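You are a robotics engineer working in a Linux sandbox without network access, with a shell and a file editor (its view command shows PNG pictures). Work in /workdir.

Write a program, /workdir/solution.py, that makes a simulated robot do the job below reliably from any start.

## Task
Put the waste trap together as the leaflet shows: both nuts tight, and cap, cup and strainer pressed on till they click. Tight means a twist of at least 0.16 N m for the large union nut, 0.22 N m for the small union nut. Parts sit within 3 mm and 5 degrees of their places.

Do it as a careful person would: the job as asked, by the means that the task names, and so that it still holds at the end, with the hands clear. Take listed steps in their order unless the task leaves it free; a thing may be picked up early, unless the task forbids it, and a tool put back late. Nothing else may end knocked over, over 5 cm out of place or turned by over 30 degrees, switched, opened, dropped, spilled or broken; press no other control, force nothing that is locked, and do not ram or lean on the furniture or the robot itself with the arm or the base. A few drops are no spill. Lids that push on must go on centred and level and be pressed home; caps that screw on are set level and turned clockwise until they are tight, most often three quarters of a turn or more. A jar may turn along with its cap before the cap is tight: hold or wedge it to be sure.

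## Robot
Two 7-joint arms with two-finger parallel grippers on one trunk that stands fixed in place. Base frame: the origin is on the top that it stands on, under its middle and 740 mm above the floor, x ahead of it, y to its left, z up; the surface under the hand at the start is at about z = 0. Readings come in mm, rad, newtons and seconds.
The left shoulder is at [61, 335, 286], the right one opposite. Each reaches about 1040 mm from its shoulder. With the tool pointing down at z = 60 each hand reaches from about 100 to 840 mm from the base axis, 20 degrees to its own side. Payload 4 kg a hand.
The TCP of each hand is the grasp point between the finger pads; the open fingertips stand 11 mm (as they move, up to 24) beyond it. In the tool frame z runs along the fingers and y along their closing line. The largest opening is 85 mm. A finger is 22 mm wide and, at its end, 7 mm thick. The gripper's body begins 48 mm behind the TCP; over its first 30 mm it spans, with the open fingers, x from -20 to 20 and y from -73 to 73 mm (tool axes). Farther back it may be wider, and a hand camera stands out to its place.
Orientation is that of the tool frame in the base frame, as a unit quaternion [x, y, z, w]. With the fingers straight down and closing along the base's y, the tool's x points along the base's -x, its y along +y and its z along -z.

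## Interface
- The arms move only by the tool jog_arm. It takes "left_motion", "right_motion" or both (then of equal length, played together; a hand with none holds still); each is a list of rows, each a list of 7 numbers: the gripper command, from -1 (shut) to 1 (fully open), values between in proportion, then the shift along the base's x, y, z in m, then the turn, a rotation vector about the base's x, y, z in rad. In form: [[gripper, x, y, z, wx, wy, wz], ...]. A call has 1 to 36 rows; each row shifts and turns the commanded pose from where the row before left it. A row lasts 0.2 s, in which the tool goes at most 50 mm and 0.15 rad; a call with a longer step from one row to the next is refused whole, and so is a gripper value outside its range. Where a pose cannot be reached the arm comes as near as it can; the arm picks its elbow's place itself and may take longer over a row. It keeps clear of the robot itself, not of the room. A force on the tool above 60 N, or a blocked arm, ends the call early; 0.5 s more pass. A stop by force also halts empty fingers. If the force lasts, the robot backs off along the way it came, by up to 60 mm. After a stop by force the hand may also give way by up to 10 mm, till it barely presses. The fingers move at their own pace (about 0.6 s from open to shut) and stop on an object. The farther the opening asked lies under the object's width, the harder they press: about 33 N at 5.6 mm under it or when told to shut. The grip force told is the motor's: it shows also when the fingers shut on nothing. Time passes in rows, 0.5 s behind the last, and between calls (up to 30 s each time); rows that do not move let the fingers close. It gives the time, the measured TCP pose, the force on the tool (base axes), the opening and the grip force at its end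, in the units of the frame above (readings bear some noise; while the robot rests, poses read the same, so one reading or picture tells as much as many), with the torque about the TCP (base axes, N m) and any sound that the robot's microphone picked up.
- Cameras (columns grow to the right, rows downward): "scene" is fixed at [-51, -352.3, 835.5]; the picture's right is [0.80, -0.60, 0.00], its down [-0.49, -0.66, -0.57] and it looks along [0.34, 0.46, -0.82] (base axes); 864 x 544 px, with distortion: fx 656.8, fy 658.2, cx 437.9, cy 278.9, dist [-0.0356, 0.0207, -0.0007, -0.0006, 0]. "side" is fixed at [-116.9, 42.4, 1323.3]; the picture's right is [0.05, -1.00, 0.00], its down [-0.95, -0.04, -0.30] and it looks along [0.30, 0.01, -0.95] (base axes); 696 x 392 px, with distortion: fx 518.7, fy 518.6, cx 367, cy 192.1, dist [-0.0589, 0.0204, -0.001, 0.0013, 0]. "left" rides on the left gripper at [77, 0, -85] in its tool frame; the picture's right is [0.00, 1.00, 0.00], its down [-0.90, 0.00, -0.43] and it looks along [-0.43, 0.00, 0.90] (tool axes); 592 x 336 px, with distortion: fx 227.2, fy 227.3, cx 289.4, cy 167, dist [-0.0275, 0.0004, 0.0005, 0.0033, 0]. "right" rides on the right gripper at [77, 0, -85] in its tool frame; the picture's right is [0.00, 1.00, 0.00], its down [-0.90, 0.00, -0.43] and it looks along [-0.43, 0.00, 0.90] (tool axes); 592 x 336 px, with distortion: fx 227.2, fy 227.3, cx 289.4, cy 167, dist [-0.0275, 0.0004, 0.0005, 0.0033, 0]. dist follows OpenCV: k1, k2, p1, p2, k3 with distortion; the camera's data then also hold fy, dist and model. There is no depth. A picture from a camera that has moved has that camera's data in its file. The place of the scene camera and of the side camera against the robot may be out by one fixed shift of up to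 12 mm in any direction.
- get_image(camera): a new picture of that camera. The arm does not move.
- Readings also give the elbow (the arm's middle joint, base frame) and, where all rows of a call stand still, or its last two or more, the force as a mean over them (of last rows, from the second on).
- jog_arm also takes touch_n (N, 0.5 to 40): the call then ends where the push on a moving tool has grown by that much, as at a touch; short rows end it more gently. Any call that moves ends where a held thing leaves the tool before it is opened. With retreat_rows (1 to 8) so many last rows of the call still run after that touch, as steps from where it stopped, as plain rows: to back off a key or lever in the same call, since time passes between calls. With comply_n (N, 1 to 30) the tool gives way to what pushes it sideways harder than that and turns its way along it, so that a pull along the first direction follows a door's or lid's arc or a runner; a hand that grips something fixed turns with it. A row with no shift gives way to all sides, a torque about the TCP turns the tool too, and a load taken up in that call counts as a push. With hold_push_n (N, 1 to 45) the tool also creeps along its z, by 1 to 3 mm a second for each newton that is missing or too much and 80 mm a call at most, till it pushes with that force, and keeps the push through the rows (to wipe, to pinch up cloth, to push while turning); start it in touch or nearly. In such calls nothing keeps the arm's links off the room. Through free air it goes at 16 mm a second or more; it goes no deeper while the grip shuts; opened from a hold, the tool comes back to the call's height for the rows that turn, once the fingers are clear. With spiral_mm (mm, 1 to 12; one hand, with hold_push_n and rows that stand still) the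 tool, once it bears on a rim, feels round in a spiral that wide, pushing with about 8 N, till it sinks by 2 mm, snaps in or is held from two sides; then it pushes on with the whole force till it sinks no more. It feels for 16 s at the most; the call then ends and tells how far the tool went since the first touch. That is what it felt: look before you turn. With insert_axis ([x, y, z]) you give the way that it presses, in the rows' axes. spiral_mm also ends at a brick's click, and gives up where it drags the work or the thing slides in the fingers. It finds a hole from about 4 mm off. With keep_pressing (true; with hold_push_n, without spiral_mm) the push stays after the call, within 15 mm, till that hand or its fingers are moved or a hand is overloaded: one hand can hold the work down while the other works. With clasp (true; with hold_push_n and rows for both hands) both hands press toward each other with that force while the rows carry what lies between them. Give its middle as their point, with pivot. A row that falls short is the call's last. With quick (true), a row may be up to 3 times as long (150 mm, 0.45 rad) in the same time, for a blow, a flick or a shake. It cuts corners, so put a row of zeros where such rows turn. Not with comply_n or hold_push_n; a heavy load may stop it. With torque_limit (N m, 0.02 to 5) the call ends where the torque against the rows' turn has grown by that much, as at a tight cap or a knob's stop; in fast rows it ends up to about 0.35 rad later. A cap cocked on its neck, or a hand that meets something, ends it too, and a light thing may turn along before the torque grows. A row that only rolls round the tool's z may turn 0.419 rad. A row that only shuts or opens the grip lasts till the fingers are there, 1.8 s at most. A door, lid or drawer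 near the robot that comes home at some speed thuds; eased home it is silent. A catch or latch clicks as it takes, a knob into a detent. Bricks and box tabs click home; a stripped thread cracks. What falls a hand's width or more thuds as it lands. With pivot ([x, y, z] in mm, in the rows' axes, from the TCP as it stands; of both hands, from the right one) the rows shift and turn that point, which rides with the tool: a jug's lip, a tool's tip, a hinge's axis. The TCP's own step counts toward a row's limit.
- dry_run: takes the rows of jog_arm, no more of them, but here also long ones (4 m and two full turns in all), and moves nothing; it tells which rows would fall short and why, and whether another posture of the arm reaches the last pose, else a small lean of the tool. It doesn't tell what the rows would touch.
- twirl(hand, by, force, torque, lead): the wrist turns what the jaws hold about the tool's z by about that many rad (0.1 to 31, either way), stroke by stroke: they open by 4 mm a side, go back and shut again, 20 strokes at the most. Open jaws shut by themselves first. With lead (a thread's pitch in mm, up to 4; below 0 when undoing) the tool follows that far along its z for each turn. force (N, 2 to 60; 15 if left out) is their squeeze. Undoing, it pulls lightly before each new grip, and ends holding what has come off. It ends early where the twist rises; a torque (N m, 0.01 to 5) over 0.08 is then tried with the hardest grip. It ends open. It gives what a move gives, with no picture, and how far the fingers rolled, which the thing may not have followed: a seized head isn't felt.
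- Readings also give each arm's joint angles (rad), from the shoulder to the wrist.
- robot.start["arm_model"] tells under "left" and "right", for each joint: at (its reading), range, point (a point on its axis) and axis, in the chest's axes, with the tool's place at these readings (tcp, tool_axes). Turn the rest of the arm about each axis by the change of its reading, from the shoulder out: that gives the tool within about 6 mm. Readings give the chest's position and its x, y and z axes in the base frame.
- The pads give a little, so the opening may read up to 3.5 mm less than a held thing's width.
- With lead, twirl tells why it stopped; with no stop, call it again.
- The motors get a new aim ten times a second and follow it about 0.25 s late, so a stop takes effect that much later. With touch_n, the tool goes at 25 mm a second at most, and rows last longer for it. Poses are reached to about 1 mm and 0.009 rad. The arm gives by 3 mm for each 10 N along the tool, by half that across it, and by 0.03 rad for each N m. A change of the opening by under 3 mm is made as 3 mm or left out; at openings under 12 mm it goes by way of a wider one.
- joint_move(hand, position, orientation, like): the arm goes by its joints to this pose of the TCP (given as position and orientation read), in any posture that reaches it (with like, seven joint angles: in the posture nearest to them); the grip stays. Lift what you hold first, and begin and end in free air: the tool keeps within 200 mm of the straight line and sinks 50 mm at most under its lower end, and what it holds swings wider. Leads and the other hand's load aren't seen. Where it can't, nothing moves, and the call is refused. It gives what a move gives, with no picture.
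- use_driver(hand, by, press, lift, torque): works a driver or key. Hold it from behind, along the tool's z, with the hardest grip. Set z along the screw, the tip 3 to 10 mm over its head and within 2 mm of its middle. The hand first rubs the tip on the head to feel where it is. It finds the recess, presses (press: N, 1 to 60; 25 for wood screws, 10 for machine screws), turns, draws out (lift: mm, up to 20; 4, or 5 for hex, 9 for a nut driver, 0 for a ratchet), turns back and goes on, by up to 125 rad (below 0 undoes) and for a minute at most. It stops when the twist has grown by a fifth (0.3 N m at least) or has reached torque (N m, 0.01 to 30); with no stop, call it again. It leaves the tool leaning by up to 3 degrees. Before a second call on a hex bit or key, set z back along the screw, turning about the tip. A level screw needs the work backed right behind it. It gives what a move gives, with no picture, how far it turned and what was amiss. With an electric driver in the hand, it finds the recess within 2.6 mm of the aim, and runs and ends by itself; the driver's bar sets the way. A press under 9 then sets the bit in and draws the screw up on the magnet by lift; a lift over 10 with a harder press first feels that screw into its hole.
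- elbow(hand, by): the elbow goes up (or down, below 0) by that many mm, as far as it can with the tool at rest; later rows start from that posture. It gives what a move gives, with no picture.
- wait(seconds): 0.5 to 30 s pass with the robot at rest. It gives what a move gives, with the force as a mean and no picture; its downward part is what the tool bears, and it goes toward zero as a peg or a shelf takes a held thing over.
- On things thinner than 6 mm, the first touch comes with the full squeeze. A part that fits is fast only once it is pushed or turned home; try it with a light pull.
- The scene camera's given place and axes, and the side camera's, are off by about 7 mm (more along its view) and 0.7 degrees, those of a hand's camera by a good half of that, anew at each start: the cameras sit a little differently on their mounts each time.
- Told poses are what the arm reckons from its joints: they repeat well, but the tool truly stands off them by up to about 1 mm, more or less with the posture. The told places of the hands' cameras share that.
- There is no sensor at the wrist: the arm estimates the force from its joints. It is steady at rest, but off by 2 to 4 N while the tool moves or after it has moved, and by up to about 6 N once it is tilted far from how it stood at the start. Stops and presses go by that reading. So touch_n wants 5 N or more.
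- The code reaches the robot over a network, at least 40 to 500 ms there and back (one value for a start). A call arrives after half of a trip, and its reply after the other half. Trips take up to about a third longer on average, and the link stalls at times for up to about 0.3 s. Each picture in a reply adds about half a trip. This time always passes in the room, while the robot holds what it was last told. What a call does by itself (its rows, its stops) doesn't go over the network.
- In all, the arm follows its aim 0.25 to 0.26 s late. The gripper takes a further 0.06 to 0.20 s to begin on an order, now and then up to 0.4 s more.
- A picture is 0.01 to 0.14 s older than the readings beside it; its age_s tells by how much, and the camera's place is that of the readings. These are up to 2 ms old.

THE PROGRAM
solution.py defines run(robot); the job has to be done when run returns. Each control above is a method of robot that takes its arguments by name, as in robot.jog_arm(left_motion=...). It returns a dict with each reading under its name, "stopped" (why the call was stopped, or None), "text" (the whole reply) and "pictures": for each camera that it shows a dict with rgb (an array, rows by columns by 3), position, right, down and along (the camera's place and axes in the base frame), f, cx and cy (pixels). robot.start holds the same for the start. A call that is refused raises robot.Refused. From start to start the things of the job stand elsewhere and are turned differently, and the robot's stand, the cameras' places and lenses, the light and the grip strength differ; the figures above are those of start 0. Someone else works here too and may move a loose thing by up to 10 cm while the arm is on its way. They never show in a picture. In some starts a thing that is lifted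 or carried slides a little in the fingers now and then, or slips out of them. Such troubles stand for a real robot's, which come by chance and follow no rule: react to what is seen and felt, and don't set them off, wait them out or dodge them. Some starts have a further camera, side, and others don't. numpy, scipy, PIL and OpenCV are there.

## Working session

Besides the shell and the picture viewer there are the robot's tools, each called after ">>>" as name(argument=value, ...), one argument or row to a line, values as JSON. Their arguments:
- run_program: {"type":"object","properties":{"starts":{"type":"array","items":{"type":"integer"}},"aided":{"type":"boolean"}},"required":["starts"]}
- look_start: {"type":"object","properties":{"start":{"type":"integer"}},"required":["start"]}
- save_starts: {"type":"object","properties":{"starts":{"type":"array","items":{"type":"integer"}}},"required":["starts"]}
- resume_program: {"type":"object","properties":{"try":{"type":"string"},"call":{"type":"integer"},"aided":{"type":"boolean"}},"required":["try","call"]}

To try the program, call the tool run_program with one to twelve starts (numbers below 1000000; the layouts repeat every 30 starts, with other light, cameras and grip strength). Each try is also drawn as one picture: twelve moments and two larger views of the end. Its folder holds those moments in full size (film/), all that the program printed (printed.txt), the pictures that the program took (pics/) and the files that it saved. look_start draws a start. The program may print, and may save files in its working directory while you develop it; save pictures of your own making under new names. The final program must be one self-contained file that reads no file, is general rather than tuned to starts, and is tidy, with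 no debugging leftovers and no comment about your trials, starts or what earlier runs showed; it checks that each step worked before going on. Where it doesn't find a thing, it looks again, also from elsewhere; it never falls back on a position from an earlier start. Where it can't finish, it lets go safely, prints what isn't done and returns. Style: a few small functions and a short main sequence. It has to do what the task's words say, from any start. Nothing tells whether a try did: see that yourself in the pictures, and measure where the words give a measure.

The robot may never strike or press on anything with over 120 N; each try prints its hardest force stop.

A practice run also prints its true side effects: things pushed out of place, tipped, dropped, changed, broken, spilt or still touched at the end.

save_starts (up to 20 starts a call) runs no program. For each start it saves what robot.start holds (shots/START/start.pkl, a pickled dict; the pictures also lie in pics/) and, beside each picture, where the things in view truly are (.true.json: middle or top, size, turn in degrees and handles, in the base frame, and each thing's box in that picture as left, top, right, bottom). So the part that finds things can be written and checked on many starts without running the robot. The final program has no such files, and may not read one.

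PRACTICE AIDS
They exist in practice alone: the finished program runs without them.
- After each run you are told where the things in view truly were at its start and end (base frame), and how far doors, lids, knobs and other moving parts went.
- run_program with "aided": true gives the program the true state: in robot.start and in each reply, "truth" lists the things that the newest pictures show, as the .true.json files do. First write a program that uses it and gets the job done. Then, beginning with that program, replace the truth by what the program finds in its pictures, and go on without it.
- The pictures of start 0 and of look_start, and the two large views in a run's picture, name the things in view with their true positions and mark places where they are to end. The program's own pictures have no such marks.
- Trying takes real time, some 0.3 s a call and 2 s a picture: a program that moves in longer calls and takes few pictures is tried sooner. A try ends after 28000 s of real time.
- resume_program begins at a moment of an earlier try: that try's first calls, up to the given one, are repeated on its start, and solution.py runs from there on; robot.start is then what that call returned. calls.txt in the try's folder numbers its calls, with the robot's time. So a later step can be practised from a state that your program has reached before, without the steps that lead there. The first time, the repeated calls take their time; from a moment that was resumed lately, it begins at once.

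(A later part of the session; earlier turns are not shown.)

```bash
cd /workdir; cat src/a_geometry.py src/b_things.py
```

```text
"""Assembles the waste trap with two arms, guided by the hand cameras.

Lengths are in mm, angles in rad and forces in N, in the robot's base frame.
"""
import re
from collections import namedtuple
from copy import copy
from functools import cached_property, lru_cache

import cv2
import numpy as np
from scipy import ndimage
from scipy.spatial.transform import Rotation, Slerp

X, Y, Z = np.eye(3)
DOWN = np.diag([-1.0, 1.0, -1.0])
HEADINGS = np.arange(0, 2 * np.pi, np.pi / 12)
CIRCLE = np.c_[np.cos(HEADINGS), np.sin(HEADINGS), 0 * HEADINGS]
RANDOM = np.random.default_rng(0)


# ---------------------------------------------------------------- geometry

def turn(vector):
    return Rotation.from_rotvec(vector).as_matrix()


def norm(vectors):
    return np.sqrt(np.einsum('...i,...i', vectors, vectors))


def unit(vectors):
    return vectors / np.maximum(norm(vectors), 1e-9)[..., None]


def wrap(angle):
    return (angle + np.pi) % (2 * np.pi) - np.pi


def angle_between(a, b):
    return np.arctan2(norm(np.cross(a, b)), (a * b).sum(-1))


def swing(a, b):
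    """The rotation vector that takes direction a to direction b the shortest way."""
    return unit(np.cross(a, b) + 1e-7 * X) * angle_between(a, b)[..., None]


def lattice(*axes):
    return np.stack(np.meshgrid(*axes, indexing='ij'), -1).reshape(-1, len(axes))


def lookup(image, column, row, border=cv2.BORDER_REPLICATE):
    """The image's values at any array of fractional pixel positions."""
    count, width = column.size, 1024
    maps = np.zeros((2, (count // width + 1) * width), np.float32)
    maps[0, :count], maps[1, :count] = column.ravel(), row.ravel()
    values = cv2.remap(image, *maps.reshape(2, -1, width), cv2.INTER_LINEAR, borderMode=border)
    return values.reshape(-1, *image.shape[2:])[:count].reshape(column.shape + image.shape[2:])


class Round:
    """A solid of revolution about z, from its closed (radius, height) profile."""
    CELL, MARGIN = 0.25, 10

    def __init__(self, profile):
        self.profile = np.array(profile, float)
        self.profile[:, 1] -= self.profile[:, 1].max() / 2
        self.radius, self.half = self.profile.max(0)
        self.reach = np.hypot(self.radius, self.half)
        self.limit = np.array([self.radius, self.half]) + self.MARGIN
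        heights = np.arange(-self.limit[1], self.limit[1] + 0.1, self.CELL)
        cells = lattice(heights, np.arange(0, self.limit[0] + 0.1, self.CELL))[:, ::-1]
        gap, inside = np.full(len(cells), 1e3), np.zeros(len(cells), bool)
        for a, b in zip(self.profile, np.roll(self.profile, -1, 0)):
            share = np.clip((cells - a) @ (b - a) / ((b - a) @ (b - a)), 0, 1)
            if a[0] or b[0]:
                gap = np.minimum(gap, norm(cells - a - share[:, None] * (b - a)))
            if a[1] != b[1]:
                crossing = a[0] + (cells[:, 1] - a[1]) * (b[0] - a[0]) / (b[1] - a[1])
                inside ^= ((a[1] > cells[:, 1]) != (b[1] > cells[:, 1])) & (crossing > cells[:, 0])
        self.table = np.where(inside, -gap, gap).reshape(len(heights), -1).astype(np.float32)

    def distance(self, points):
        r, z = np.hypot(points[..., 0], points[..., 1]), points[..., 2]
        beyond = np.hypot(np.maximum(r - self.limit[0], 0), np.maximum(abs(z) - self.limit[1], 0))
        return lookup(self.table, r / self.CELL, (z + self.limit[1]) / self.CELL) + beyond

    def outline(self, eye):
        """Points and tangents of the rims and of the silhouette seen from the eye."""
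        points, tangents = [], []
        range_, bearing = np.hypot(*eye[:2]), np.arctan2(eye[1], eye[0])
        for (r, z), (r2, z2) in zip(self.profile, np.roll(self.profile, -1, 0)):
            if r > 0:
                angles = np.linspace(0, 2 * np.pi, int(2 * r) + 6, endpoint=False)
                radial = np.c_[np.cos(angles), np.sin(angles), 0 * angles]
                points.append(r * radial + z * Z)
                tangents.append(radial[:, [1, 0, 2]] * [-1, 1, 0])
            cosine = (r + (r2 - r) * (eye[2] - z) / (z2 - z)) / range_ if abs(z2 - z) > 2.5 else 2
            for angle in (bearing + np.arccos(cosine) * np.array([-1, 1]) if abs(cosine) < 1 else ()):
                radial = np.array([np.cos(angle), np.sin(angle), 0])
                line, steps = line_points(r * radial + z * Z, r2 * radial + z2 * Z, 2.5)
                points.append(line)
                tangents.append(steps)
        return np.vstack(points), np.vstack(tangents)


def line_points(a, b, spacing):
    count = max(1, int(norm(b - a) / spacing))
    return a + (np.arange(count)[:, None] + 0.5) / count * (b - a), np.tile(unit(b - a), (count, 1))


class Box:
    def __init__(self, *size):
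        self.half = np.array(size) / 2
        self.reach = norm(self.half)
        self.corners = lattice([-1, 1], [-1, 1], [-1, 1]) * self.half

    def distance(self, points):
        excess = abs(points) - self.half
        return norm(np.maximum(excess, 0)) + np.minimum(np.maximum(np.maximum(excess[..., 0], excess[..., 1]), excess[..., 2]), 0)

    def outline(self, eye):
        lines = [line_points(self.corners[i], self.corners[i | bit], 6)
                 for i in range(8) for bit in (1, 2, 4) if not i & bit]
        return [np.vstack(column) for column in zip(*lines)]

    def surface(self):
        spacing = np.clip(self.half.min(), 6, 16)
        points = lattice(*[np.linspace(-half, half, int(2 * half / spacing) + 2) for half in self.half])
        return points[self.distance(points) > -0.01]


class Body:
    """Solids, each with its offset and rotation, placed together in the room."""

    def __init__(self, solids, centre=(0, 0, 0), rotation=np.eye(3), seen=None):
        self.solids, self.centre, self.rotation = solids, np.array(centre, float), rotation
        self.seen = seen or len(solids)

    @property
    def axis(self):
        return self.rotation[:, 2]

    def at(self, centre, rotation):
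        return Body(self.solids, centre, rotation, self.seen)

    def moved(self, shift, rotation_vector=(0, 0, 0)):
        return self.at(self.centre + shift, turn(rotation_vector) @ self.rotation)

    def carried(self, position, rotation):
        """The body in the room, if its place is given in a frame with that pose."""
        return self.at(position + rotation @ self.centre, rotation @ self.rotation)

    def seen_from(self, position, rotation):
        """The body in a frame with that pose."""
        return self.at((self.centre - position) @ rotation, rotation.T @ self.rotation)

    def point(self, local):
        return self.centre + np.asarray(local, float) @ self.rotation.T

    def placed(self):
        return [(shape, self.point(offset), self.rotation @ axes) for shape, offset, axes in self.solids]

    def distance(self, points):
        return np.min([shape.distance((points - centre) @ axes) for shape, centre, axes in self.placed()], 0)

    def outline(self, eye):
        """The outline of the solids whose edges are worth matching in a picture."""
        pieces = [(*shape.outline((eye - centre) @ axes), centre, axes)
                  for shape, centre, axes in self.placed()[:self.seen]]
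        return (np.vstack([points @ axes.T + centre for points, _, centre, axes in pieces]),
                np.vstack([tangents @ axes.T for _, tangents, _, axes in pieces]))


def solid(shape, offset=(0, 0, 0), rotation_vector=(0, 0, 0)):
    return shape, np.array(offset, float), turn(rotation_vector)


def rod(radius, length):
    return Round([(0, 0), (radius, 0), (radius, length), (0, length)])


def tube(inner, outer, length):
    return Round([(inner, 0), (outer, 0), (outer, length), (inner, length)])


def hidden(eye, points, bodies):
    """Which points the bodies hide from the eye."""
    rays, lengths = unit(eye - points), norm(eye - points)
    result = np.zeros(len(points), bool)
    for shape, centre, axes in (each for body in bodies for each in body.placed()):
        middle = ((centre - points) * rays).sum(1)
        chord = shape.reach ** 2 - norm(centre - points) ** 2 + middle ** 2
        half = np.sqrt(np.maximum(chord, 0))
        near, far = np.maximum(middle - half, 0), np.minimum(middle + half, lengths)
        i = np.flatnonzero((far > near) & ~result)
        if len(i):
            steps = near[i, None] + (far - near)[i, None] * np.linspace(0, 1, 48) ** 1.5
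            samples = ((points[i] - centre) @ axes)[:, None] + steps[..., None] * (rays[i] @ axes)[:, None]
            result[i] = shape.distance(samples).min(1) < -0.2
    return result


def gaps(points, bodies):
    """For each solid of the bodies, how near the points come to it; only roughly where that is far."""
    def gap(shape, centre, axes):
        rough = shape.distance((points[::23] - centre) @ axes).min()
        return rough if rough > 60 else shape.distance((points - centre) @ axes).min()

    return np.array([gap(*each) for body in bodies for each in body.placed()])


def template_of(body, outer, low, high, margin, count):
    """Points inside the body and in a shell round its outer form, with weights that compare the two."""
    points = RANDOM.uniform(low, high, (40000, 3))
    gap = outer.distance(points)
    inside, shell = points[body.distance(points) < -0.3][:count], points[(gap > margin) & (gap < 2 * margin)][:count]
    return np.vstack([inside, shell]), np.r_[np.full(len(inside), 1 / len(inside)), np.full(len(shell), -1 / len(shell))]


# ---------------------------------------------------------------- the things of the job

LEVELS = np.array([0, 8, 16])  # the table, the board, and the trap's plate or the gasket's pedestal
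LEAN = np.radians(63)
FURNITURE = Body([  # the table, the wall behind it, a camera's stand and the feet of the arms
    solid(Box(2000, 3000, 100), (0, 0, -50)), solid(Box(400, 3000, 2000), (870, 0, 0)), solid(Box(220, 110, 900), (-20, 0, 450)),
    solid(Box(120, 120, 360), (60, 335, 180)), solid(Box(120, 120, 360), (60, -335, 180))])
BOARD = Body([solid(Box(260, 560, 8), (0, 0, 4)), solid(rod(27, 8), (-40, 235, 12)),
              solid(rod(11, 16), (70, 160, 16)), solid(tube(11, 14, 12), (70, -160, 14))], seen=1)
LEAFLET = Body([solid(Box(297, 420, 4), (69, 0, 133), -LEAN * Y),
                solid(Box(180, 420, 8), (96, 0, 0))], seen=1)
TRAP = Body([
    solid(tube(16.3, 21, 25), (0, 0, 100.5)),
    solid(tube(10.7, 15.7, 25), (100, 0, 100.5)),
    solid(rod(16.1, 36), (0, 44, 71), np.pi / 2 * X),
    solid(Box(200, 120, 8), (45, 0, 12)),
    solid(Round([(0, 0), (32, 0), (32, 68), (25.8, 74), (20, 72), (0, 72)]), (0, 0, 52)),
    solid(rod(12.5, 84), (70, 0, 60), np.pi / 2 * Y),
    solid(rod(15, 34), (100, 0, 71))], seen=5)


def fingertip(opening):
    """How far the fingertips stand beyond the TCP."""
    return np.sqrt(57.15 ** 2 - (opening / 2 - 5.3) ** 2) - 32.4


def gripper(opening):
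    """The solids of the hand in its tool frame: two pads, the links behind them and the body."""
    def link(a, b, width, thickness):
        (y, z), (dy, dz) = np.add(a, b) / 2, np.subtract(b, a)
        return [solid(Box(width, thickness, np.hypot(dy, dz)), (0, side * y, z), -side * np.arctan2(dy, dz) * X)
                for side in (1, -1)]

    face, tip = opening / 2, fingertip(opening)
    knuckle = np.array([face + 7.5, tip - 44.5])
    crank = np.arctan2(knuckle[1] + 77.5, knuckle[0] - 13.2) - 0.99
    driver = (30.6 + 31.7 * np.cos(crank), -83.5 + 31.7 * np.sin(crank))
    return (link((face + 3.6, tip - 37.5), (face + 3.6, tip), 22, 7.2)
            + link((face + 11, tip - 46), (face + 9, tip - 18), 24, 12)
            + link((13.2, -77.5), knuckle + unit(knuckle - [13.2, -77.5]) * 5, 39, 12)
            + link(knuckle, knuckle + [22, -8], 28, 14)
            + link(driver, knuckle + [18, -6.5], 28, 12)
            + link((30.6, -83.5), driver, 28, 14)
            + [solid(Box(44, 60, 40), (0, 0, -83)), solid(Box(90, 84, 100), (-10, 0, -133))])


CAMERA = np.array([77, 0, -85])
CAMERA_AND_WRIST = [solid(Box(36, 28, 31), (80, 0, -104)), solid(Box(60, 94, 30), (55, 0, -153)),
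                    solid(Box(96, 96, 180), (0, 0, -270))]


@lru_cache
def hand_points(opening):
    """Points all over the hand, in its tool frame."""
    return np.vstack([shape.surface() @ axes.T + offset for shape, offset, axes in gripper(opening) + CAMERA_AND_WRIST])


Grip = namedtuple('Grip', 'height span width beyond wall pitches')


def across(height, width, beyond):
    """A grip across the part at a height above its lower end, with the fingertips that far beyond."""
    return Grip(height, width, width, beyond, 0, np.radians(range(-150, 151, 15)))


def by_wall(height, width, radius, pitches=(0,)):
    """A grip on a ring's wall, which leaves it round. A pitched finger puts only its corner into a narrow bore."""
    return Grip(height, width, width, 0, radius, np.radians(pitches))


def squashing(span, width):
    """A grip across a ring, which gives from its span to that width."""
    return Grip(2, span, width, 0, 0, np.radians(range(-75, 76, 15)))


class Part:
    """A round part.

    seat: where its centre ends, along the trap and above the table.
    grip: how it is held to be put on.
    spare: a grip that serves only to turn it over or to bring it to a better spot.
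    push: the opening at which the fingertips bear on it, and the height at which they do.
    travel: how far it goes from where it is set on to its seat.
    twist: the torque at which it is tight, in N m.
    """

    def __init__(self, name, profile, seat, grip, spare=None, push=None, travel=0, twist=0, colour='neutral'):
        self.name, self.colour, self.grip, self.spare = name, colour, grip, spare
        self.push, self.travel, self.twist = push, travel, twist
        self.seat = np.array([seat[0], 0, seat[1]])
        self.shape = Round(profile)
        self.model = Body([solid(self.shape)])
        outer = cv2.convexHull(np.float32(profile + [(0, z) for _, z in profile]))[:, 0]
        extent = np.full(3, self.shape.reach + 8)
        self.template = template_of(self.model, Round(outer), -extent, extent, 4, 80)
        self.inside = self.template[0][self.template[1] > 0]
        self.looks = np.array([self.look(slant) for slant in np.linspace(0.02, np.pi - 0.02, 25)], np.float32)
        self.reversible = len(profile) == 4

    def look(self, slant):
        """Points and tangents of the outline that shows from that angle to the axis."""
        eye = 250 * np.array([np.sin(slant), 0, np.cos(slant)])
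        points, tangents = self.model.outline(eye)
        length = np.cumsum(norm(np.cross(tangents, unit(eye))) * ~hidden(eye, points, [self.model]))
        chosen = np.searchsorted(length, (np.arange(60) + 0.5) / 60 * length[-1])
        return np.vstack([points[chosen], points[chosen] + 0.5 * tangents[chosen]])

    def at(self, centre, axis=Z):
        return self.model.at(centre, turn(swing(Z, axis)))

    def ways(self, axis):
        """The ways round in which it can lie along a line."""
        return [axis] if self.reversible else [axis, -axis]

    def depth(self, axes):
        """How far the lowest point lies under the centre."""
        upright = np.asarray(axes)[..., 2:]
        radii, heights = self.shape.profile.T
        return (radii * np.sqrt(np.maximum(1 - upright ** 2, 0)) - heights * upright).max(-1)

    def settled(self, body, supports):
        """The measured pose, set exactly on end where the part stands level on the table or on the supports."""
        axis = -body.axis if self.reversible and body.axis[2] < 0 else body.axis
        foot = body.centre * [1, 1, 0] + self.shape.profile[:2, 0].mean() * CIRCLE
        under = np.min([support.distance(foot + np.outer(LEVELS - 1, Z)[:, None]) for support in [FURNITURE, *supports]], 0) < 0
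        miss = LEVELS[under.mean(1) > 0.5].max() + self.shape.half - body.centre[2]
        if abs(axis[2]) > 0.993 and abs(miss) < 5:
            return self.at(body.centre + miss * Z, np.sign(axis[2]) * Z)
        return self.at(body.centre, axis)


HOSE = Part('hose tail', [(5.7, 0), (10.5, 0), (10.5, 56), (8.7, 57), (8.7, 78), (5.7, 78)],
            (100, 127), across(45, 21, 14), push=(0, 78))
PIPE = Part('tail pipe', [(13.4, 0), (16, 0), (16, 85), (13.4, 85)],
            (0, 130.5), across(50, 32, 14), push=(23, 85))
RED = Part('small sealing ring', [(11, 0), (14.7, 0), (14.7, 9), (11, 9)],
           (100, 117.5), by_wall(4, 5, 12.5, (37, 45)), squashing(30, 14.5), push=(23, 9), travel=53, colour='red')
BLUE = Part('large sealing ring', [(16.5, 0), (20.2, 0), (20.2, 9), (16.5, 9)],
            (0, 117.5), by_wall(4, 8.2, 16.4), squashing(41, 19.5), push=(34, 9), travel=60, colour='blue')
LARGE_NUT = Part('large union nut', [(22.4, 0), (26.3, 0), (26.3, 27), (16.4, 27), (16.4, 24), (22.4, 24)],
                 (0, 113), across(19, 52.8, 9), across(8, 52.8, 9), travel=5.5, twist=0.16)
SMALL_NUT = Part('small union nut', [(16.9, 0), (20.9, 0), (20.9, 27), (10.9, 27), (10.9, 24), (16.9, 24)],
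                 (100, 112.5), across(19, 41.6, 9), across(8, 41.6, 9), travel=6, twist=0.22)
CAP = Part('blanking cap', [(9.4, 0), (12.7, 0), (12.7, 18), (0, 18), (0, 15), (9.4, 15)],
           (100, 160), across(12, 26, 6), across(5, 26, 6), push=(0, 18), travel=1)
CUP = Part('waste cup', [(16.3, 0), (19.6, 0), (19.6, 18), (29, 28.7), (29, 45), (21.7, 45), (21.7, 48),
                         (19.4, 48), (19.4, 28.7), (13.1, 22), (13.1, 18), (16.3, 18)],
           (0, 179), across(38, 58, 7), across(8, 39.2, 6), push=(32, 48), travel=1.4)
GASKET = Part('sink gasket', [(22.7, 0), (28.8, 0), (28.8, 5), (22.7, 5)],
              (0, 202.5), by_wall(2, 9, 24.3), travel=3)
STRAINER = Part('sink strainer', [(17, 0), (18.5, 0), (18.5, 16), (29.4, 16), (29.4, 18), (4, 18), (4, 22), (7.1, 22),
                                  (7.1, 38), (0, 38), (0, 16), (17, 16)],
                (0, 209), across(29, 14.8, 9), across(3, 37, 6), push=(0, 38), travel=1)
PARTS = HOSE, PIPE, RED, BLUE, LARGE_NUT, SMALL_NUT, CAP, CUP, GASKET, STRAINER
TUBES, SEALS, NUTS, CLICKING = (HOSE, PIPE), (RED, BLUE), (LARGE_NUT, SMALL_NUT), (CAP, CUP, STRAINER)
GOES_ON = {RED: HOSE, BLUE: PIPE, SMALL_NUT: HOSE, CAP: HOSE, CUP: PIPE, GASKET: CUP, STRAINER: CUP}
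```

```bash
cd /workdir; cat src/c_vision.py
```

```text
# ---------------------------------------------------------------- seeing

STANDING = np.eye(6)[[0, 1, 5]]  # the shifts and the turn that are open to a thing that stands level


def ramp(values, low, high):
    return np.clip((values - low) / (high - low), 0, 1)


class View:
    """An undistorted picture of a hand camera, with the hand as it stood."""

    def __init__(self, picture, mount, hand):
        self.mount, self.hand = mount, hand
        self.lens = np.array([[picture['f'], 0, picture['cx']], [0, picture.get('fy', picture['f']), picture['cy']], [0, 0, 1]])
        self.told_eye = np.array(picture['position'], float)
        self.told_axes = Rotation.from_matrix(np.array([picture[k] for k in ('right', 'down', 'along')]).T).as_matrix()
        self.size = picture['rgb'].shape[1::-1]
        maps = cv2.initUndistortRectifyMap(self.lens, np.array(picture.get('dist', [0.0] * 5)), None, self.lens, self.size, cv2.CV_32F)
        self.rgb = cv2.remap(picture['rgb'], *maps, cv2.INTER_CUBIC, borderMode=cv2.BORDER_REPLICATE)
        self.smooth = cv2.GaussianBlur(self.rgb.astype(np.float32), (0, 0), 0.7)

    @property
    def eye(self):
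        return self.told_eye + self.told_axes @ self.mount[:3]

    @property
    def axes(self):
        return self.told_axes @ turn(self.mount[3:])

    def project(self, points):
        rays = (points - self.eye) @ (self.axes @ self.lens.T)
        return rays[..., :2] / np.maximum(rays[..., 2:], 1e-3)

    def shows(self, points, bodies):
        pixels = self.project(points)
        result = ((pixels > 4) & (pixels < np.subtract(self.size, 5))).all(1)
        result[result] = ~hidden(self.eye, points[result], [self.hand, *bodies])
        return result

    def colour(self, name):
        """How surely each pixel is of that colour, from 0 to 1."""
        logs = np.log(self.smooth + 8)
        red, blue = logs[..., 0] - logs[..., 1] - 0.04, logs[..., 2] - logs[..., 1] + 0.10
        if name == 'green':
            return ramp(-red - 0.3 * blue, 0.09, 0.19) * ramp(blue, 0.2, 0.1)
        if name == 'blue':
            return ramp(blue - red, 0.45, 0.9)
        if name == 'red':
            return ramp(red + 0.5 * blue, 0.3, 0.6)
        return ramp(0.47 * red + 0.88 * blue, -0.17, -0.09) * ramp(abs(red), 0.25, 0.13)

    def reddened(self):
        """The view with nothing in it but how red each pixel is."""
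        view = copy(self)
        view.smooth = np.maximum(self.smooth[..., :1] - self.smooth[..., 1:2], 0).repeat(3, 2)
        return view

    @cached_property
    def grain(self):
        """Thin edges as complex numbers: the size tells how clear, the phase is twice the direction."""
        gradient = (cv2.Sobel(self.smooth, -1, 1, 0) + 1j * cv2.Sobel(self.smooth, -1, 0, 1)) / 8
        power = (abs(gradient) ** 2).sum(2)
        crest = (power / (cv2.dilate(power, np.ones((3, 3))) + 1e-3)) ** 2
        edges = (gradient ** 2).sum(2) / (power + 7 ** 2) * crest * self.clear_of([])
        return 2 * ndimage.gaussian_filter(edges, 1.2).astype(np.complex64)

    def fit(self, part, centres, axes):
        """For many poses at once, how well the part's outline runs along the picture's edges."""
        sight = unit(self.eye - centres)
        across = unit(np.cross(axes, sight) + 1e-6)
        frames = np.stack([np.cross(across, axes), across, axes], 1)
        camera = self.axes @ self.lens.T
        looks = part.looks[np.rint(angle_between(axes, sight) / np.pi * (len(part.looks) - 1)).astype(int)]
        rays = looks @ (frames @ camera).astype(np.float32) + (((centres - self.eye) @ camera).astype(np.float32))[:, None]
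        pixels, onward = np.split((rays[..., 0] + 1j * rays[..., 1]) / np.maximum(rays[..., 2], 1), 2, axis=1)
        along = (onward - pixels) ** 2
        index = np.ravel_multi_index(((pixels.imag + 0.5).astype(int), (pixels.real + 0.5).astype(int)), self.grain.shape, mode='clip')
        return -((self.grain.ravel()[index] * along.conj()).real / (abs(along) + 1e-6)).mean(1)

    def clear_of(self, bodies):
        """1 where the picture shows neither the hand nor these bodies, else 0."""
        mask = np.ones(self.size[::-1], np.float32)
        for body in (self.hand, *bodies):
            for shape, centre, axes in body.placed():
                points = shape.outline((self.eye - centre) @ axes)[0] @ axes.T + centre
                pixels = self.project(points[(points - self.eye) @ self.axes[:, 2] > 10])
                if len(pixels):
                    cv2.fillConvexPoly(mask, cv2.convexHull(pixels.astype(np.int32)), 0)
        return cv2.erode(mask, np.ones((7, 7)))


class Volume:
    """For each cell of a box, the share of the views that show a colour where the cell lies."""

    def __init__(self, views, colour, low, high, cell, known=()):
        self.low, self.cell = np.array(low, float), cell
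        columns, rows, levels = np.ceil((high - self.low) / cell).astype(int)
        votes = np.zeros((levels, rows, columns, 2), np.float32)
        for view in views:
            usable = view.clear_of(known)
            layers = np.dstack([view.colour(colour) * usable, usable]).astype(np.float32)
            for level in range(levels):
                plane = view.lens @ view.axes.T @ np.c_[cell * X, cell * Y, self.low + level * cell * Z - view.eye]
                ahead = plane[2, 0] * np.arange(columns) + plane[2, 1] * np.arange(rows)[:, None] + plane[2, 2] > 20
                votes[level] += ahead[..., None] * cv2.warpPerspective(
                    layers, plane, (columns, rows), flags=cv2.INTER_LINEAR | cv2.WARP_INVERSE_MAP)
        self.share = np.ascontiguousarray(((votes[..., 0] + 0.25) / (votes[..., 1] + 0.5)).T)

    def match(self, template, centres, rotations):
        """For each pose, how much more the colour shows inside the template than round it."""
        points, weights = template
        cells = ((centres - self.low)[:, None] + points @ rotations.transpose(0, 2, 1)) / self.cell + 0.5
        index = np.ravel_multi_index(np.moveaxis(cells.astype(int), 2, 0), self.share.shape, mode='clip')
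        return self.share.ravel()[index] ** 2 @ weights


def evolve(score, spread, rounds=8, count=500):
    """Random search round zero that narrows down on the offsets that score best."""
    mean, shape = np.zeros(len(spread)), np.diag(spread)
    for stage in np.linspace(1, 0, rounds):
        trials = mean + RANDOM.standard_normal((count, len(spread))) @ shape.T
        trials[0] = mean
        elite = trials[np.argsort(-score(trials, stage))[:count // 10]]
        shape = np.linalg.cholesky(0.8 * np.cov(elite.T) + 0.15 * shape @ shape.T)
        mean = elite.mean(0)
    return mean


class Edges:
    """The picture edges across a body's outline, and how twists of the body or of the camera shift that outline."""
    STEP = 0.5

    def __init__(self, views, body, others, twists, with_mount, reach):
        self.offsets = np.arange(-reach, reach + 0.1, self.STEP)
        slopes, gradients = zip(*[self.measure(view, body, others, twists, with_mount) for view in views])
        self.slopes, gradient = np.vstack(slopes), np.vstack(gradients)
        before, here, after = np.roll(gradient, 1, 1), gradient, np.roll(gradient, -1, 1)
        self.strength = (here >= after) & (here > before) & (abs(self.offsets) < reach)
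        self.strength = self.strength * here ** 2 / (here ** 2 + 9 ** 2)
        self.places = self.offsets + np.clip((before - after) / np.minimum(before - 2 * here + after, -1e-3), -1, 1) * self.STEP / 2

    def measure(self, view, body, others, twists, with_mount):
        points, tangents = body.outline(view.eye)
        shown = view.shows(points, [body, *others])
        points, tangents = points[shown], tangents[shown]
        pixels = view.project(points)
        normals = unit(view.project(points + 0.1 * tangents) - pixels)[:, ::-1] * [1, -1]
        flows = [twist[:3] + np.cross(twist[3:], points - body.centre) for twist in twists]
        if with_mount:
            flows += [-axis + 0 * points for axis in view.told_axes.T]
            flows += [-np.cross(axis, points - view.eye) for axis in view.axes.T]
        slopes = [((view.project(points + 1e-4 * flow) - pixels) * normals).sum(1) * 1e4 for flow in flows]
        across = pixels[:, None] + np.r_[self.offsets[0] - self.STEP, self.offsets, self.offsets[-1] + self.STEP][:, None] * normals[:, None]
        colours = lookup(view.smooth, across[..., 0], across[..., 1])
        return np.array(slopes).T, norm(colours[:, 2:] - colours[:, :-2])

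    def scores(self, trials, stage):
        blur = (0.7 + 1.3 * stage) / self.STEP
        keep = slice(None, None, len(self.slopes) // 1200 + 1)
        table = ndimage.gaussian_filter1d(self.strength[keep], blur, axis=1, mode='constant')
        columns = (trials @ self.slopes[keep].T - self.offsets[0]) / self.STEP
        return lookup(table, columns, np.broadcast_to(np.arange(len(table)), columns.shape), cv2.BORDER_CONSTANT).mean(1) * blur * 2.5

    def nearest(self, step, width=0.8):
        """For each outline point, the edge that the step puts it near and how well that edge suits."""
        suit = self.strength * np.exp(-0.5 * ((self.places - (self.slopes @ step)[:, None]) / width) ** 2)
        best = np.arange(len(suit)), suit.argmax(1)
        return self.places[best], suit[best]


def refine(views, body, twists, spread, others=(), mount=None, search=True):
    """Fits the body's outline to the views' edges. Returns the body and the share of its outline that lies on edges."""
    spread, total = np.array(spread, float), np.zeros(len(spread))
    for reach in ([14, 5, 3] if search else [3, 3]):
        edges = Edges(views, body, others, twists, mount is not None, reach)
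        if len(edges.slopes) < 15:
            return body, 0
        step = np.zeros(len(spread))
        if reach > 3:
            step = evolve(lambda trials, stage: edges.scores(trials, stage) - 0.002 * norm((total + trials) / spread) ** 2,
                          spread * (1 if reach > 5 else 0.3))
        for _ in range(6):
            places, weights = edges.nearest(step)
            weighted = edges.slopes.T * weights
            step = np.linalg.solve(weighted @ edges.slopes + np.diag(spread ** -2), weighted @ places - total / spread ** 2)
        total += step
        twist = step[:len(twists)] @ twists
        body = body.moved(twist[:3], twist[3:])
        if mount is not None:
            mount += step[len(twists):]
    return body, edges.nearest(step, 0.6)[1].mean()


def find_standing(views, model, colour, levels):
    """Finds the board, the leaflet or the trap, which stand level, by where its colour shows at some heights."""
    volume = Volume(views, colour, (40, -520, levels[0]), (700, 580, levels[-1] + 4), 4)
    model = model.at(0 * Z, np.eye(3))
    layers = [template_of(model, model, (-160, -310, level), (190, 310, level), 7, 100) for level in levels]
    template = np.vstack([points for points, _ in layers]), np.hstack([weights for _, weights in layers]) / len(levels)

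    def score(poses):
        return volume.match(template, poses * [1, 1, 0], turn(poses[:, 2:] * Z))

    poses = lattice(np.arange(130, 620, 14.), np.arange(-260, 330, 14.), np.arange(-np.pi, np.pi, 0.14))
    poses = poses[np.argsort(-np.concatenate([score(some) for some in np.array_split(poses, 30)]))[:8]]
    poses = np.array([pose + evolve(lambda trials, _: score(pose + trials), [15, 15, 0.1], 6, 300) for pose in poses])
    x, y, yaw = poses[score(poses).argmax()]
    return model.at((x, y, 0), turn(yaw * Z))


def peaks_of(volume, plan, spacing, least, count):
    peaks = np.argwhere((plan == ndimage.maximum_filter(plan, int(spacing), mode='constant', cval=np.inf)) & (plan > least))
    return volume.low[:2] + volume.cell * peaks[np.argsort(-plan[tuple(peaks.T)])[:count]]


def seeds_in(volume, part):
    """Places where the volume holds a lump of about the part's size, or the form of the standing part."""
    size = part.shape.radius / volume.cell
    mass = ndimage.gaussian_filter(ramp(volume.share[:, :, 4:], 0.7, 0.9).sum(2), 0.7 * size)
    cells, form = np.argwhere(mass > 0.03), 0 * mass
    for some in np.array_split(cells, 20):
        places = np.c_[volume.low[:2] + volume.cell * some, np.full(len(some), part.shape.half)]
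        form[tuple(some.T)] = np.max([volume.match(part.template, places + level * Z, np.eye(3)[None]) for level in LEVELS], 0)
    seeds = np.vstack([peaks_of(volume, form, size, 0.25, 3), peaks_of(volume, mass, 1.5 * size, 0.15, 12)])
    return [seed for i, seed in enumerate(seeds) if all(norm(seeds[:i] - seed) > 6)]


def guesses_at(seed, part, views, volume, levels):
    """Poses of the part near a place, with its lowest point at about those levels, that suit the views, as (score, body)."""
    def poses(values):
        axes = unit(values[:, 3:])
        return values[:, :3] + part.depth(axes)[:, None] * Z, axes

    def score(values):
        centres, axes = poses(values)
        aloft = abs(values[:, 2] - np.clip(values[:, 2], min(levels) - 1, max(levels) + 1))
        edges = np.mean([view.fit(part, centres, axes) for view in views], 0)
        return edges + 0.5 * volume.match(part.template, centres, turn(swing(Z, axes))) - 0.03 * aloft

    trials = np.c_[seed + RANDOM.normal(0, 2 + 0.15 * part.shape.reach, (2400, 2)),
                   RANDOM.choice(levels, 2400), unit(RANDOM.normal(size=(2400, 3)))]
    trials[:400, 3:] = Z + RANDOM.normal(0, 0.15, (400, 3))
    trials[:, :2] += trials[:, 3:5] * RANDOM.uniform(-0.6, 0.6, (2400, 1)) * part.shape.half
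    trials, found = trials[np.argsort(-score(trials))], []
    for _ in range(3):
        best = trials[0] + evolve(lambda steps, _: score(trials[0] + steps), [4, 4, 3, 0.2, 0.2, 0.2], 7, 150)
        trials = trials[trials[:, 3:] @ unit(best[3:]) < 0.85]
        centres, axes = poses(best[None])
        found.append((score(best[None])[0], part.at(centres[0], axes[0])))
    return found


def best_views(views, place, others, count):
    """The views that show the surroundings of a place best."""
    probes = place + lattice([-20, 20], [-20, 20], [5, 25])
    worth = [view.shows(probes, others).mean() ** 3 / norm(view.eye - place) for view in views]
    return [views[i] for i in np.argsort(worth)[::-1][:count] if worth[i] > 0]


def refine_part(views, part, body, others, spread=(2, 2, 2, 0.12, 0.12)):
    twists = np.vstack([np.eye(6)[:3], np.c_[np.zeros((2, 3)), body.rotation.T[:2]]])
    body, quality = refine(views, body, twists, spread, others)
    if part is CAP and mouth_evidence(views, body, others) < 0:
        body = part.at(body.centre, -body.axis)
    return body, quality * min(1, 2 * coloured(views, part, body, others))


def mouth_evidence(views, cap, others):
    """Above zero if the cap's mouth is at the end where it is taken to be. The mouth shows darker than its rim."""
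    evidence, bore = 0, CAP.shape.profile[0, 0]
    for view in views:
        end = np.sign((view.eye - cap.centre) @ cap.axis)
        rim, inner = (cap.point((bore + step) * CIRCLE + end * CAP.shape.half * Z) for step in (1.5, -1.8))
        shown = view.shows(rim, others) & view.shows(inner, others)
        slant = abs(unit(view.eye - rim.mean(0)) @ cap.axis)
        if slant > 0.3 and shown.mean() > 0.5:
            outside, inside = (np.log(lookup(view.smooth, *view.project(ring[shown]).T) + 8).mean() for ring in (rim, inner))
            evidence += end * np.clip(0.3 + inside - outside, -0.3, 0.3) * (slant / norm(view.eye - cap.centre)) ** 2
    return evidence


def coloured(views, part, body, others):
    """The share of a part that shows in its colour."""
    inside, shares = body.point(part.inside), [0]
    for view in views:
        pixels = view.project(inside[view.shows(inside, others)])
        shares.extend(lookup(view.colour(part.colour), *pixels.T))
    return np.mean(shares)


def agreement(views, body, others):
    """The share of a body's outline that lies on the views' edges, if it may shift a little."""
    return refine(views, body, np.eye(6)[:3], [1, 1, 0.5], others, search=False)[1]


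def poses_near(part, place, levels, views, others):
    """Fits of the part, in whatever way it may lie there, to close views of a place, as (body, quality)."""
    volume = Volume(views, part.colour, [*place[:2] - 70, min(levels) - 10], [*place[:2] + 70, max(levels) + 100], 2.5)
    guesses = [guess for _, guess in guesses_at(place[:2], part, views, volume, levels)]
    return [refine_part(views, part, part.at(guess.centre, axis), others) for guess in guesses for axis in part.ways(guess.axis)]


def candidates_for(part, views, volume, others):
    """The likeliest poses of a part on the table, as (score, part, body)."""
    guesses = []
    for seed in seeds_in(volume, part):
        near = best_views(views, np.r_[seed, 15], others, 6)
        if len(near) > 1:
            guesses += [(*guess, near) for guess in guesses_at(seed, part, near[:4], volume, [*LEVELS, 8])]
    for score, guess, near in sorted(guesses, key=lambda each: -each[0])[:3]:
        for axis in part.ways(guess.axis):
            body, quality = refine_part(near, part, part.at(guess.centre, axis), others)
            yield 0.5 * score + quality, part, body


def find_parts(views, parts, low, high, known, others):
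    """The poses of those parts that show in a box. A second round leaves out of the pictures what the first has found."""
    found = {}
    for least in (0.75, 0.62):
        missing, bodies = [part for part in parts if part not in found], list(found.values())
        volumes = {colour: Volume(views, colour, low, high, 2.5, bodies + known * (colour == 'neutral'))
                   for colour in {part.colour for part in missing}}
        candidates = [each for part in missing for each in candidates_for(part, views, volumes[part.colour], others + bodies)]
        for score, part, body in sorted(candidates, key=lambda each: -each[0]):
            inside = body.point(part.inside)
            free = all(other.distance(inside).min() > -1 and norm(other.centre - body.centre) > 12 for other in found.values())
            if score > least and free and part not in found:
                found[part] = part.settled(body, others)
    return found
```

```bash
cd /workdir; cat src/e_scene.py src/f_plan.py
```

```text
# ---------------------------------------------------------------- knowing where things are

SWEEP = [(307, 60, 0), (327, 338, 0.6), (350, 57, 1.6), (424, 113, 3.0), (408, 284, 3.5), (350, 303, 4.7)]
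TABLE = np.array([[110, -500, -8], [610, 540, 104]])


def cheapest(costs, surcharge):
    """The index and total of the cheapest choice. The surcharge is dear to work out, so it is asked only while it can matter."""
    best, least, floor = None, np.inf, 4
    for i in np.argsort(costs):
        if costs[i] + 0.7 * floor >= least:
            break
        extra = surcharge(i)
        floor = min(floor, extra)
        if costs[i] + extra < least:
            best, least = i, costs[i] + extra
    return best, least


class Scene:
    """The arms, and where the things were last seen. The trap's body grows by each part that is done."""

    def __init__(self, robot):
        self.sounds = []  # of parts that snap on or pop off
        self.arms = [Arm(robot, 'left', 1, self.sounds), Arm(robot, 'right', -1, self.sounds)]
        self.arm, self.trap, self.props, self.loose, self.done = None, None, [], {}, []

    def seat(self, part):
        return part.at(self.trap.point(part.seat))

    def due(self):
        return next(part for part in PARTS if part not in self.done)

    def top(self):
        return max([113] + [part.seat[2] + part.shape.half for part in self.done])

    def things(self, but=None):
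        return [self.trap] * bool(self.trap) + self.clutter(but)

    def clutter(self, but=None):
        return self.props + [body for part, body in self.loose.items() if part is not but]

    def obstacles(self, but=None):
        return [FURNITURE, *self.things(but)]

    def use(self, arm):
        """Parks the arm that was at work, unless it is this one."""
        if self.arm not in (arm, None):
            self.arm.park(self.obstacles())
        self.arm = arm

    def look_round(self, place, count, distance=80, subject=None):
        """Views of a place from well different sides."""
        arm, views = self.arm, []
        headings, pitches, asides, backs = lattice(HEADINGS[::2], [0, -0.5, 0.6], [-35, 0, 60], distance + np.array([0, 40, 100, 160])).T
        rotations = upright_tool(headings) @ turn(pitches[:, None] * Y)
        positions = place - asides[:, None] * rotations[..., 0] - backs[:, None] * rotations[..., 2]
        eyes = positions + rotations @ CAMERA
        costs = norm(eyes - place) / 60 + arm.strain(positions, rotations) + 6 * abs(pitches) + RANDOM.uniform(0, 0.6, len(eyes))
        probes = place + 20 * CIRCLE + 6 * Z

        @lru_cache(None)
        def drawback(i):
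            if gaps(positions[i] + arm.points(85) @ rotations[i].T, self.obstacles()).min() < 20:
                return np.inf
            return 5 * hidden(eyes[i], probes, self.things(subject)).mean()

        for _ in range(count):
            best, _ = cheapest(costs + 0.15 * arm.effort(positions, rotations), drawback)
            if best is None:
                raise Mishap('there is no room to look')
            arm.travel(positions[best], rotations[best], self.obstacles(), None if arm.held else 85)
            views.append(arm.look())
            costs = costs + 5 * np.exp(-angle_between(eyes - place, eyes[best] - place) / 0.45)
        return views

    def sweep(self, arm, shift):
        """Views of an arm's half of the table."""
        self.use(arm)
        for x, y, heading in SWEEP:
            position = np.array([x, arm.sign * y, max(210, self.top() + 60)]) + shift * [1, arm.sign, 1]
            arm.travel(position, upright_tool(arm.sign * heading), self.obstacles(), 85)
            yield arm.look()

    def calibrate(self, views):
        """Finds the trap and, from how it looks from all sides, how the working arm's camera sits."""
        self.trap = find_standing(views, self.trap or TRAP, 'neutral', (14, 74, 106))
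        close = [view for x in (0, 100) for view in self.look_round(self.trap.point((x, 0, self.top())), 2, 45)]
        own = [view for view in views + close if view.mount is self.arm.mount]
        for _ in range(2):
            self.trap, quality = refine(own, self.trap, STANDING, [4, 4, 0.04, 3, 3, 7, 0.01, 0.01, 0.01], self.clutter(), self.arm.mount)
        if quality < 0.35:
            self.arm.mount[:] = 0
            raise Mishap('the trap does not show clearly')

    def survey(self, shift=0 * Z):
        """Looks over the whole table with both arms."""
        views, self.loose = [], {}
        for arm in sorted(self.arms, key=lambda each: each is not self.arm):
            views += self.sweep(arm, shift)
            if not arm.mount.any():
                self.calibrate(views)
        self.track_trap(views)
        board = refine(views, find_standing(views, BOARD, 'green', (7,)), STANDING, [4, 4, 0.02], [self.trap])[0]
        leaflet = refine(views, find_standing(views, LEAFLET, 'neutral', (2,)), STANDING, [6, 8, 0.02], [self.trap])[0]
        self.props = [board if board.rotation[0, 0] > 0 else board.moved(0, np.pi * Z), leaflet]
        self.update(views, *TABLE)

    def search(self, place):
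        """Looks afresh at what lies round a place."""
        views = self.look_round(np.r_[place[:2], 20], 6, 170)
        self.track_trap(views)
        self.update(views, *np.clip(np.r_[place[:2], 0] + np.outer([-170, 170], [1, 1, 1]), *TABLE))

    def update(self, views, low, high):
        found = find_parts(views, [part for part in PARTS if part not in self.done], low, high,
                           [self.trap, self.props[1]], [self.trap, *self.props])
        self.loose.update(found)

    def fit_trap(self, views, trap, others):
        """The best fit of the trap, from where it is taken to be or, if that fits poorly, from places round about."""
        fits = [refine(views, trap, STANDING, [3, 3, 0.04], others)]
        if fits[0][1] < 0.36:
            for x, yaw in lattice([0, 100], [-0.2, -0.1, 0.1, 0.2]):
                start = trap.moved(trap.rotation @ (X - turn(yaw * Z) @ X) * x, yaw * Z)
                fits.append(refine(views, start, STANDING, [6, 6, 0.04], others))
            fits.append(refine(views, max(fits, key=lambda fit: fit[1])[0], STANDING, [3, 3, 0.04], others))
        return max(fits, key=lambda fit: fit[1])

    def track_trap(self, views, others=()):
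        """Follows the trap's small shifts, and looks for it again if it isn't where it was."""
        trap, quality = self.fit_trap(views, self.trap, [*others, *self.clutter()])
        if quality < 0.28:
            views = self.look_round(self.trap.point((45, 0, 60)), 5, self.top() + 30)
            trap, quality = self.fit_trap(views, find_standing(views, self.trap, 'neutral', (14, 74, 106)), [])
        if quality < 0.28:
            raise Mishap('the trap does not show clearly')
        self.trap = trap

    def track_top(self, view, part, others):
        """Takes the trap to stand right under one of its parts, which can lean or sit a little off."""
        seat, rest = self.seat(part), self.trap_with([each for each in self.done if each is not part])
        body, quality = refine([view], seat, STANDING[:2], [1.5, 1.5], [rest, *others])
        if quality > 0.35 and norm(body.centre - seat.centre) < 3:
            self.trap = self.trap.moved(body.centre - seat.centre)

    def confirm(self, part, views, doubt=False):
        """Measures a loose part again in close views, the last of which has to show it by itself."""
        others, known = self.things(part), self.loose[part]
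        body, quality = refine_part(views, part, known, others, (3, 3, 2, 0.08, 0.08))
        if doubt:
            level = body.centre[2] - part.depth(body.axis)[()]
            fits = poses_near(part, body.centre, level + np.array([-3, 0, 3]), views, others)
            fits += [refine_part(views, part, part.at(body.centre, axis), others) for axis in part.ways(body.axis)[1:]]
            body, _ = max([(body, quality + 0.04), *fits], key=lambda fit: fit[1])
        if agreement(views[-1:], body, others) < 0.25 or not doubt and body.axis @ known.axis < 0.9:
            raise Mishap('it does not lie as it was seen')
        self.loose[part] = part.settled(body, others)

    def inspect(self, part):
        """Looks for the part on the trap, and notes where it is. A fit that sinks into the trap has only found the trap's edges."""
        views = self.look_round(self.seat(part).centre, 3, 60, part)
        self.loose.pop(part, None)
        self.track_trap(views, [self.seat(part)])
        seat = self.seat(part)

        def worth(fit):
            return fit[1] * (fit[0].centre[2] > part.seat[2] - 3)

        fit = refine_part(views, part, seat, self.things(), (1.5, 1.5, 3, 0.06, 0.06))
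        if worth(fit) < 0.4:
            levels = np.arange(part.seat[2] - part.shape.half, self.top() + 4, 3)
            fit = max([(fit[0], fit[1] + 0.04), *poses_near(part, seat.centre, levels, views, self.things())], key=worth)
        if worth(fit) > 0.35:
            self.loose[part] = part.settled(fit[0], [])

    def offset(self, part):
        """How far a part is beside its seat, above it, and tilted."""
        body = self.loose[part]
        shift = body.centre - self.seat(part).centre
        return norm(shift[:2]), shift[2], angle_between(body.axis, Z)

    def trap_with(self, parts):
        solids = [solid(part.shape, part.seat) for part in parts]
        return Body(solids + TRAP.solids, self.trap.centre, self.trap.rotation, len(solids) + TRAP.seen)

    def finish(self, part):
        del self.loose[part]
        self.done.append(part)
        self.trap = self.trap_with(self.done)

    def reopen(self, part):
        """Takes a part and those on top of it to be loose again, and returns them."""
        parts = self.done[self.done.index(part):]
        self.loose.update({each: self.seat(each) for each in parts})
        del self.done[-len(parts):]
        self.trap = self.trap_with(self.done)
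        return parts


# ---------------------------------------------------------------- choosing how to hold and to place

Grasp = namedtuple('Grasp', 'cost arm grip position rotation opening')
APPROACH = 55  # how far back along the fingers a grasp begins
SLACK = 10  # how much wider than a part the fingers open to let it go
REGRASP = 20  # the cost of setting a part down to take it anew


def crowding(points, bodies):
    """A cost that grows as the points come near the bodies' solids and is infinite where they touch."""
    nearest = gaps(points, bodies)
    return 2 * np.exp(-nearest / 4).sum() if nearest.min() > 0.6 else np.inf


def swept(position, rotation, opening):
    """The points that the hand passes on its way down and along its fingers to a pose."""
    way = [-back * rotation[:, 2] + up * Z for back, up in ((0, 0), (12, 0), (30, 0), (APPROACH, 0), (APPROACH, 40), (0, 40))]
    return (position + np.array(way)[:, None] + hand_points(round(opening)) @ rotation.T).reshape(-1, 3)


def holding(held, centre, tilt=0):
    """Tool poses, one for each heading, that put a held body's centre there and give it that tilt."""
    rotations = upright_tool(HEADINGS)
    axes = rotations @ held.axis
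    rotations = turn(swing(axes, np.sin(tilt) * unit(axes * [1, 1, 0]) + np.cos(tilt) * Z)) @ rotations
    return centre - rotations @ held.centre, rotations


def best_pose(arm, positions, rotations, opening, bodies, rise=APPROACH):
    """The pose that suits the arm best and that the open hand can reach and leave, as (cost, position, rotation)."""
    costs = (arm.strain(positions, rotations) + arm.strain(positions + rise * Z, rotations)
             + 0.05 * arm.effort(positions, rotations) + np.where(rotations[:, 2, 2] < -0.45, 0, np.inf))
    best, cost = cheapest(costs, lambda i: crowding(swept(positions[i], rotations[i], opening), bodies))
    return cost, positions[best or 0], rotations[best or 0]


def hover_height(scene, part):
    """How far above its seat a part is held while it is lined up."""
    return scene.top() + 22 + part.shape.half - part.seat[2]


def plan_placing(scene, arm, part, held):
    return best_pose(arm, *holding(held, scene.seat(part).centre + part.travel * Z), part.grip.width + SLACK,
                     scene.obstacles(part), hover_height(scene, part))


def plan_sighting(scene, part, position, rotation):
    """A place near the one over the seat from which the camera sees the seat past the hand and its load."""
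    arm, ahead = scene.arm, unit(rotation[:, 0] * [1, 1, 0])
    probes = scene.seat(part).centre + (part.travel - part.shape.half) * Z + part.shape.radius * CIRCLE
    probes[:, 2] = np.maximum(probes[:, 2], 113)
    places = position + lattice([0, -25, -50], [0, -30, 30]) @ [ahead, np.cross(Z, ahead)]

    def drawback(i):
        if gaps(places[i] + arm.points(0) @ rotation.T, scene.obstacles()).min() < 10:
            return np.inf
        hand = [Body(gripper(arm.opening), places[i], rotation), arm.held.carried(places[i], rotation)]
        return 4 * hidden(places[i] + rotation @ CAMERA, probes, hand).mean()

    costs = norm(places - position) / 50 + arm.strain(places, np.tile(rotation, (len(places), 1, 1)))
    return places[np.argmin([cost + drawback(i) for i, cost in enumerate(costs)])]


def grasp_poses(part, grip, body):
    """Tool poses all round a part, with their openings and what speaks against them."""
    spins, pitches, walls, depths, slacks = lattice(
        HEADINGS, grip.pitches, sorted({grip.wall, -grip.wall}), [1, 0.55] if grip.beyond else [1], [16, 8]).T
    level = unit(np.cross(Z, body.axis) + 1e-6 * Y)
    rotations = np.c_[np.cross(level, body.axis), level, body.axis] @ upright_tool(spins) @ turn(pitches[:, None] * Y)
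    corners = 0 * spins if grip.beyond else 11 * np.sign(pitches)
    offsets = np.c_[corners, walls, grip.beyond * depths - fingertip(grip.width)]
    positions = body.centre + (grip.height - part.shape.half) * body.axis + np.einsum('nij,nj->ni', rotations, offsets)
    slants = angle_between(rotations[..., 2], -Z)
    costs = (4 * abs(pitches) + 1.5 * slants + 3 * abs(rotations[:, 2, 1]) + 3 * (1 - depths) + (16 - slacks) / 8
             + np.where(slants < 1, 0, np.inf))
    return positions, rotations, grip.span + slacks, costs


def grasps_with(scene, part, grip, body):
    """For each arm, the best way to take a part that lies so with that grip."""
    others = scene.obstacles(part)
    positions, rotations, openings, costs = grasp_poses(part, grip, body)

    @lru_cache(None)
    def placing(arm, centre, axis):
        detour = REGRASP + 15 * max(0, np.arccos(-axis[2]) - 1)
        return min(detour, plan_placing(scene, arm, part, part.at(centre, np.array(axis)))[0] if grip is part.grip else np.inf)

    def surcharge(arm, i):
        position, rotation = positions[i], rotations[i]
        coming = swept(position, rotation, openings[i])
        near, shut = (position + hand_points(round(width + 4)) @ rotation.T for width in (grip.span, grip.width))
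        cost = crowding(np.vstack([coming, shut]), others) + 0.3 * crowding(np.vstack([coming, near]), [body])
        centre, axis = (body.centre - position) @ rotation, body.axis @ rotation
        return cost if cost == np.inf else cost + placing(arm, tuple(centre.round()), tuple(axis.round(2)))

    for arm in scene.arms:
        reach = arm.strain(positions, rotations) + arm.strain(positions - APPROACH * rotations[..., 2], rotations)
        change = 1.5 * (arm is not scene.arm) + 0.05 * arm.effort(positions, rotations)
        best, cost = cheapest(costs + reach + change, lambda i: surcharge(arm, i))
        if best is not None:
            yield Grasp(cost, arm, grip, positions[best], rotations[best], openings[best])


def best_grasp(scene, part, body):
    """The best way to take a part, if at all possible so that it can go straight onto the trap, or None."""
    grasps = list(grasps_with(scene, part, part.grip, body))
    if part.spare and all(grasp.cost > REGRASP for grasp in grasps):
        grasps += grasps_with(scene, part, part.spare, body)
    return min(grasps, key=lambda grasp: grasp.cost, default=None)


def plan_grasp(scene, part):
    grasp = best_grasp(scene, part, scene.loose[part])
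    if grasp is None:
        raise Mishap('the fingers find no room round it')
    return grasp


def free_spots(scene, part):
    """Level spots for a part on the board or the table, the roomy and near ones first. They keep well off the part that is due."""
    spots, rim = [], (part.shape.reach + 12) * CIRCLE
    for spot in lattice(np.arange(230, 460, 28.), np.arange(-330, 360, 28.), LEVELS[:2]):
        level = ((scene.props[0].distance(spot * [1, 1, 0] + rim + 4 * Z) < 0) == (spot[2] > 0)).all()
        if level and gaps(spot + rim + 20 * Z, [scene.trap, *scene.props]).min() > 15:
            room = min([70] + [norm((body.centre - spot)[:2]) - other.shape.reach - part.shape.reach - 50 * (other is scene.due())
                               for other, body in scene.loose.items() if other is not part])
            spots += [(norm(spot - scene.arm.position) / 4 - room, spot)] * int(room > 20)
    return [spot for _, spot in sorted(spots, key=lambda each: each[0])]


def plan_parking(scene, part):
    """Where to set the held part down so that it can best be taken again, as the tool's pose and the part's.

    It goes upright if the hand allows, else so tilted that it falls upright, else on its side.
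    """
    arm, spots, choices = scene.arm, free_spots(scene, part), []
    for tilt in [0, 0.5, np.pi / 2] if part.shape.half < part.shape.radius else [0, np.pi / 2]:
        for spot in spots:
            centre = spot + (part.depth([0, 0, np.cos(tilt)]) + 4 * (tilt > 1)) * Z
            cost, position, rotation = best_pose(arm, *holding(arm.held, centre, tilt), arm.hold.span + SLACK, scene.obstacles(part))
            if cost < 6:
                body = arm.held.carried(position, rotation) if tilt > 1 else part.at(spot + part.shape.half * Z)
                grasp = best_grasp(scene, part, body)
                choices.append((cost + (grasp.cost if grasp else 99), position, rotation, body))
                if len(choices) > 9 or grasp and grasp.cost < REGRASP:
                    break
        if choices:
            return min(choices, key=lambda choice: choice[0])[1:]
    raise Mishap('there is no free spot to set it down')
```

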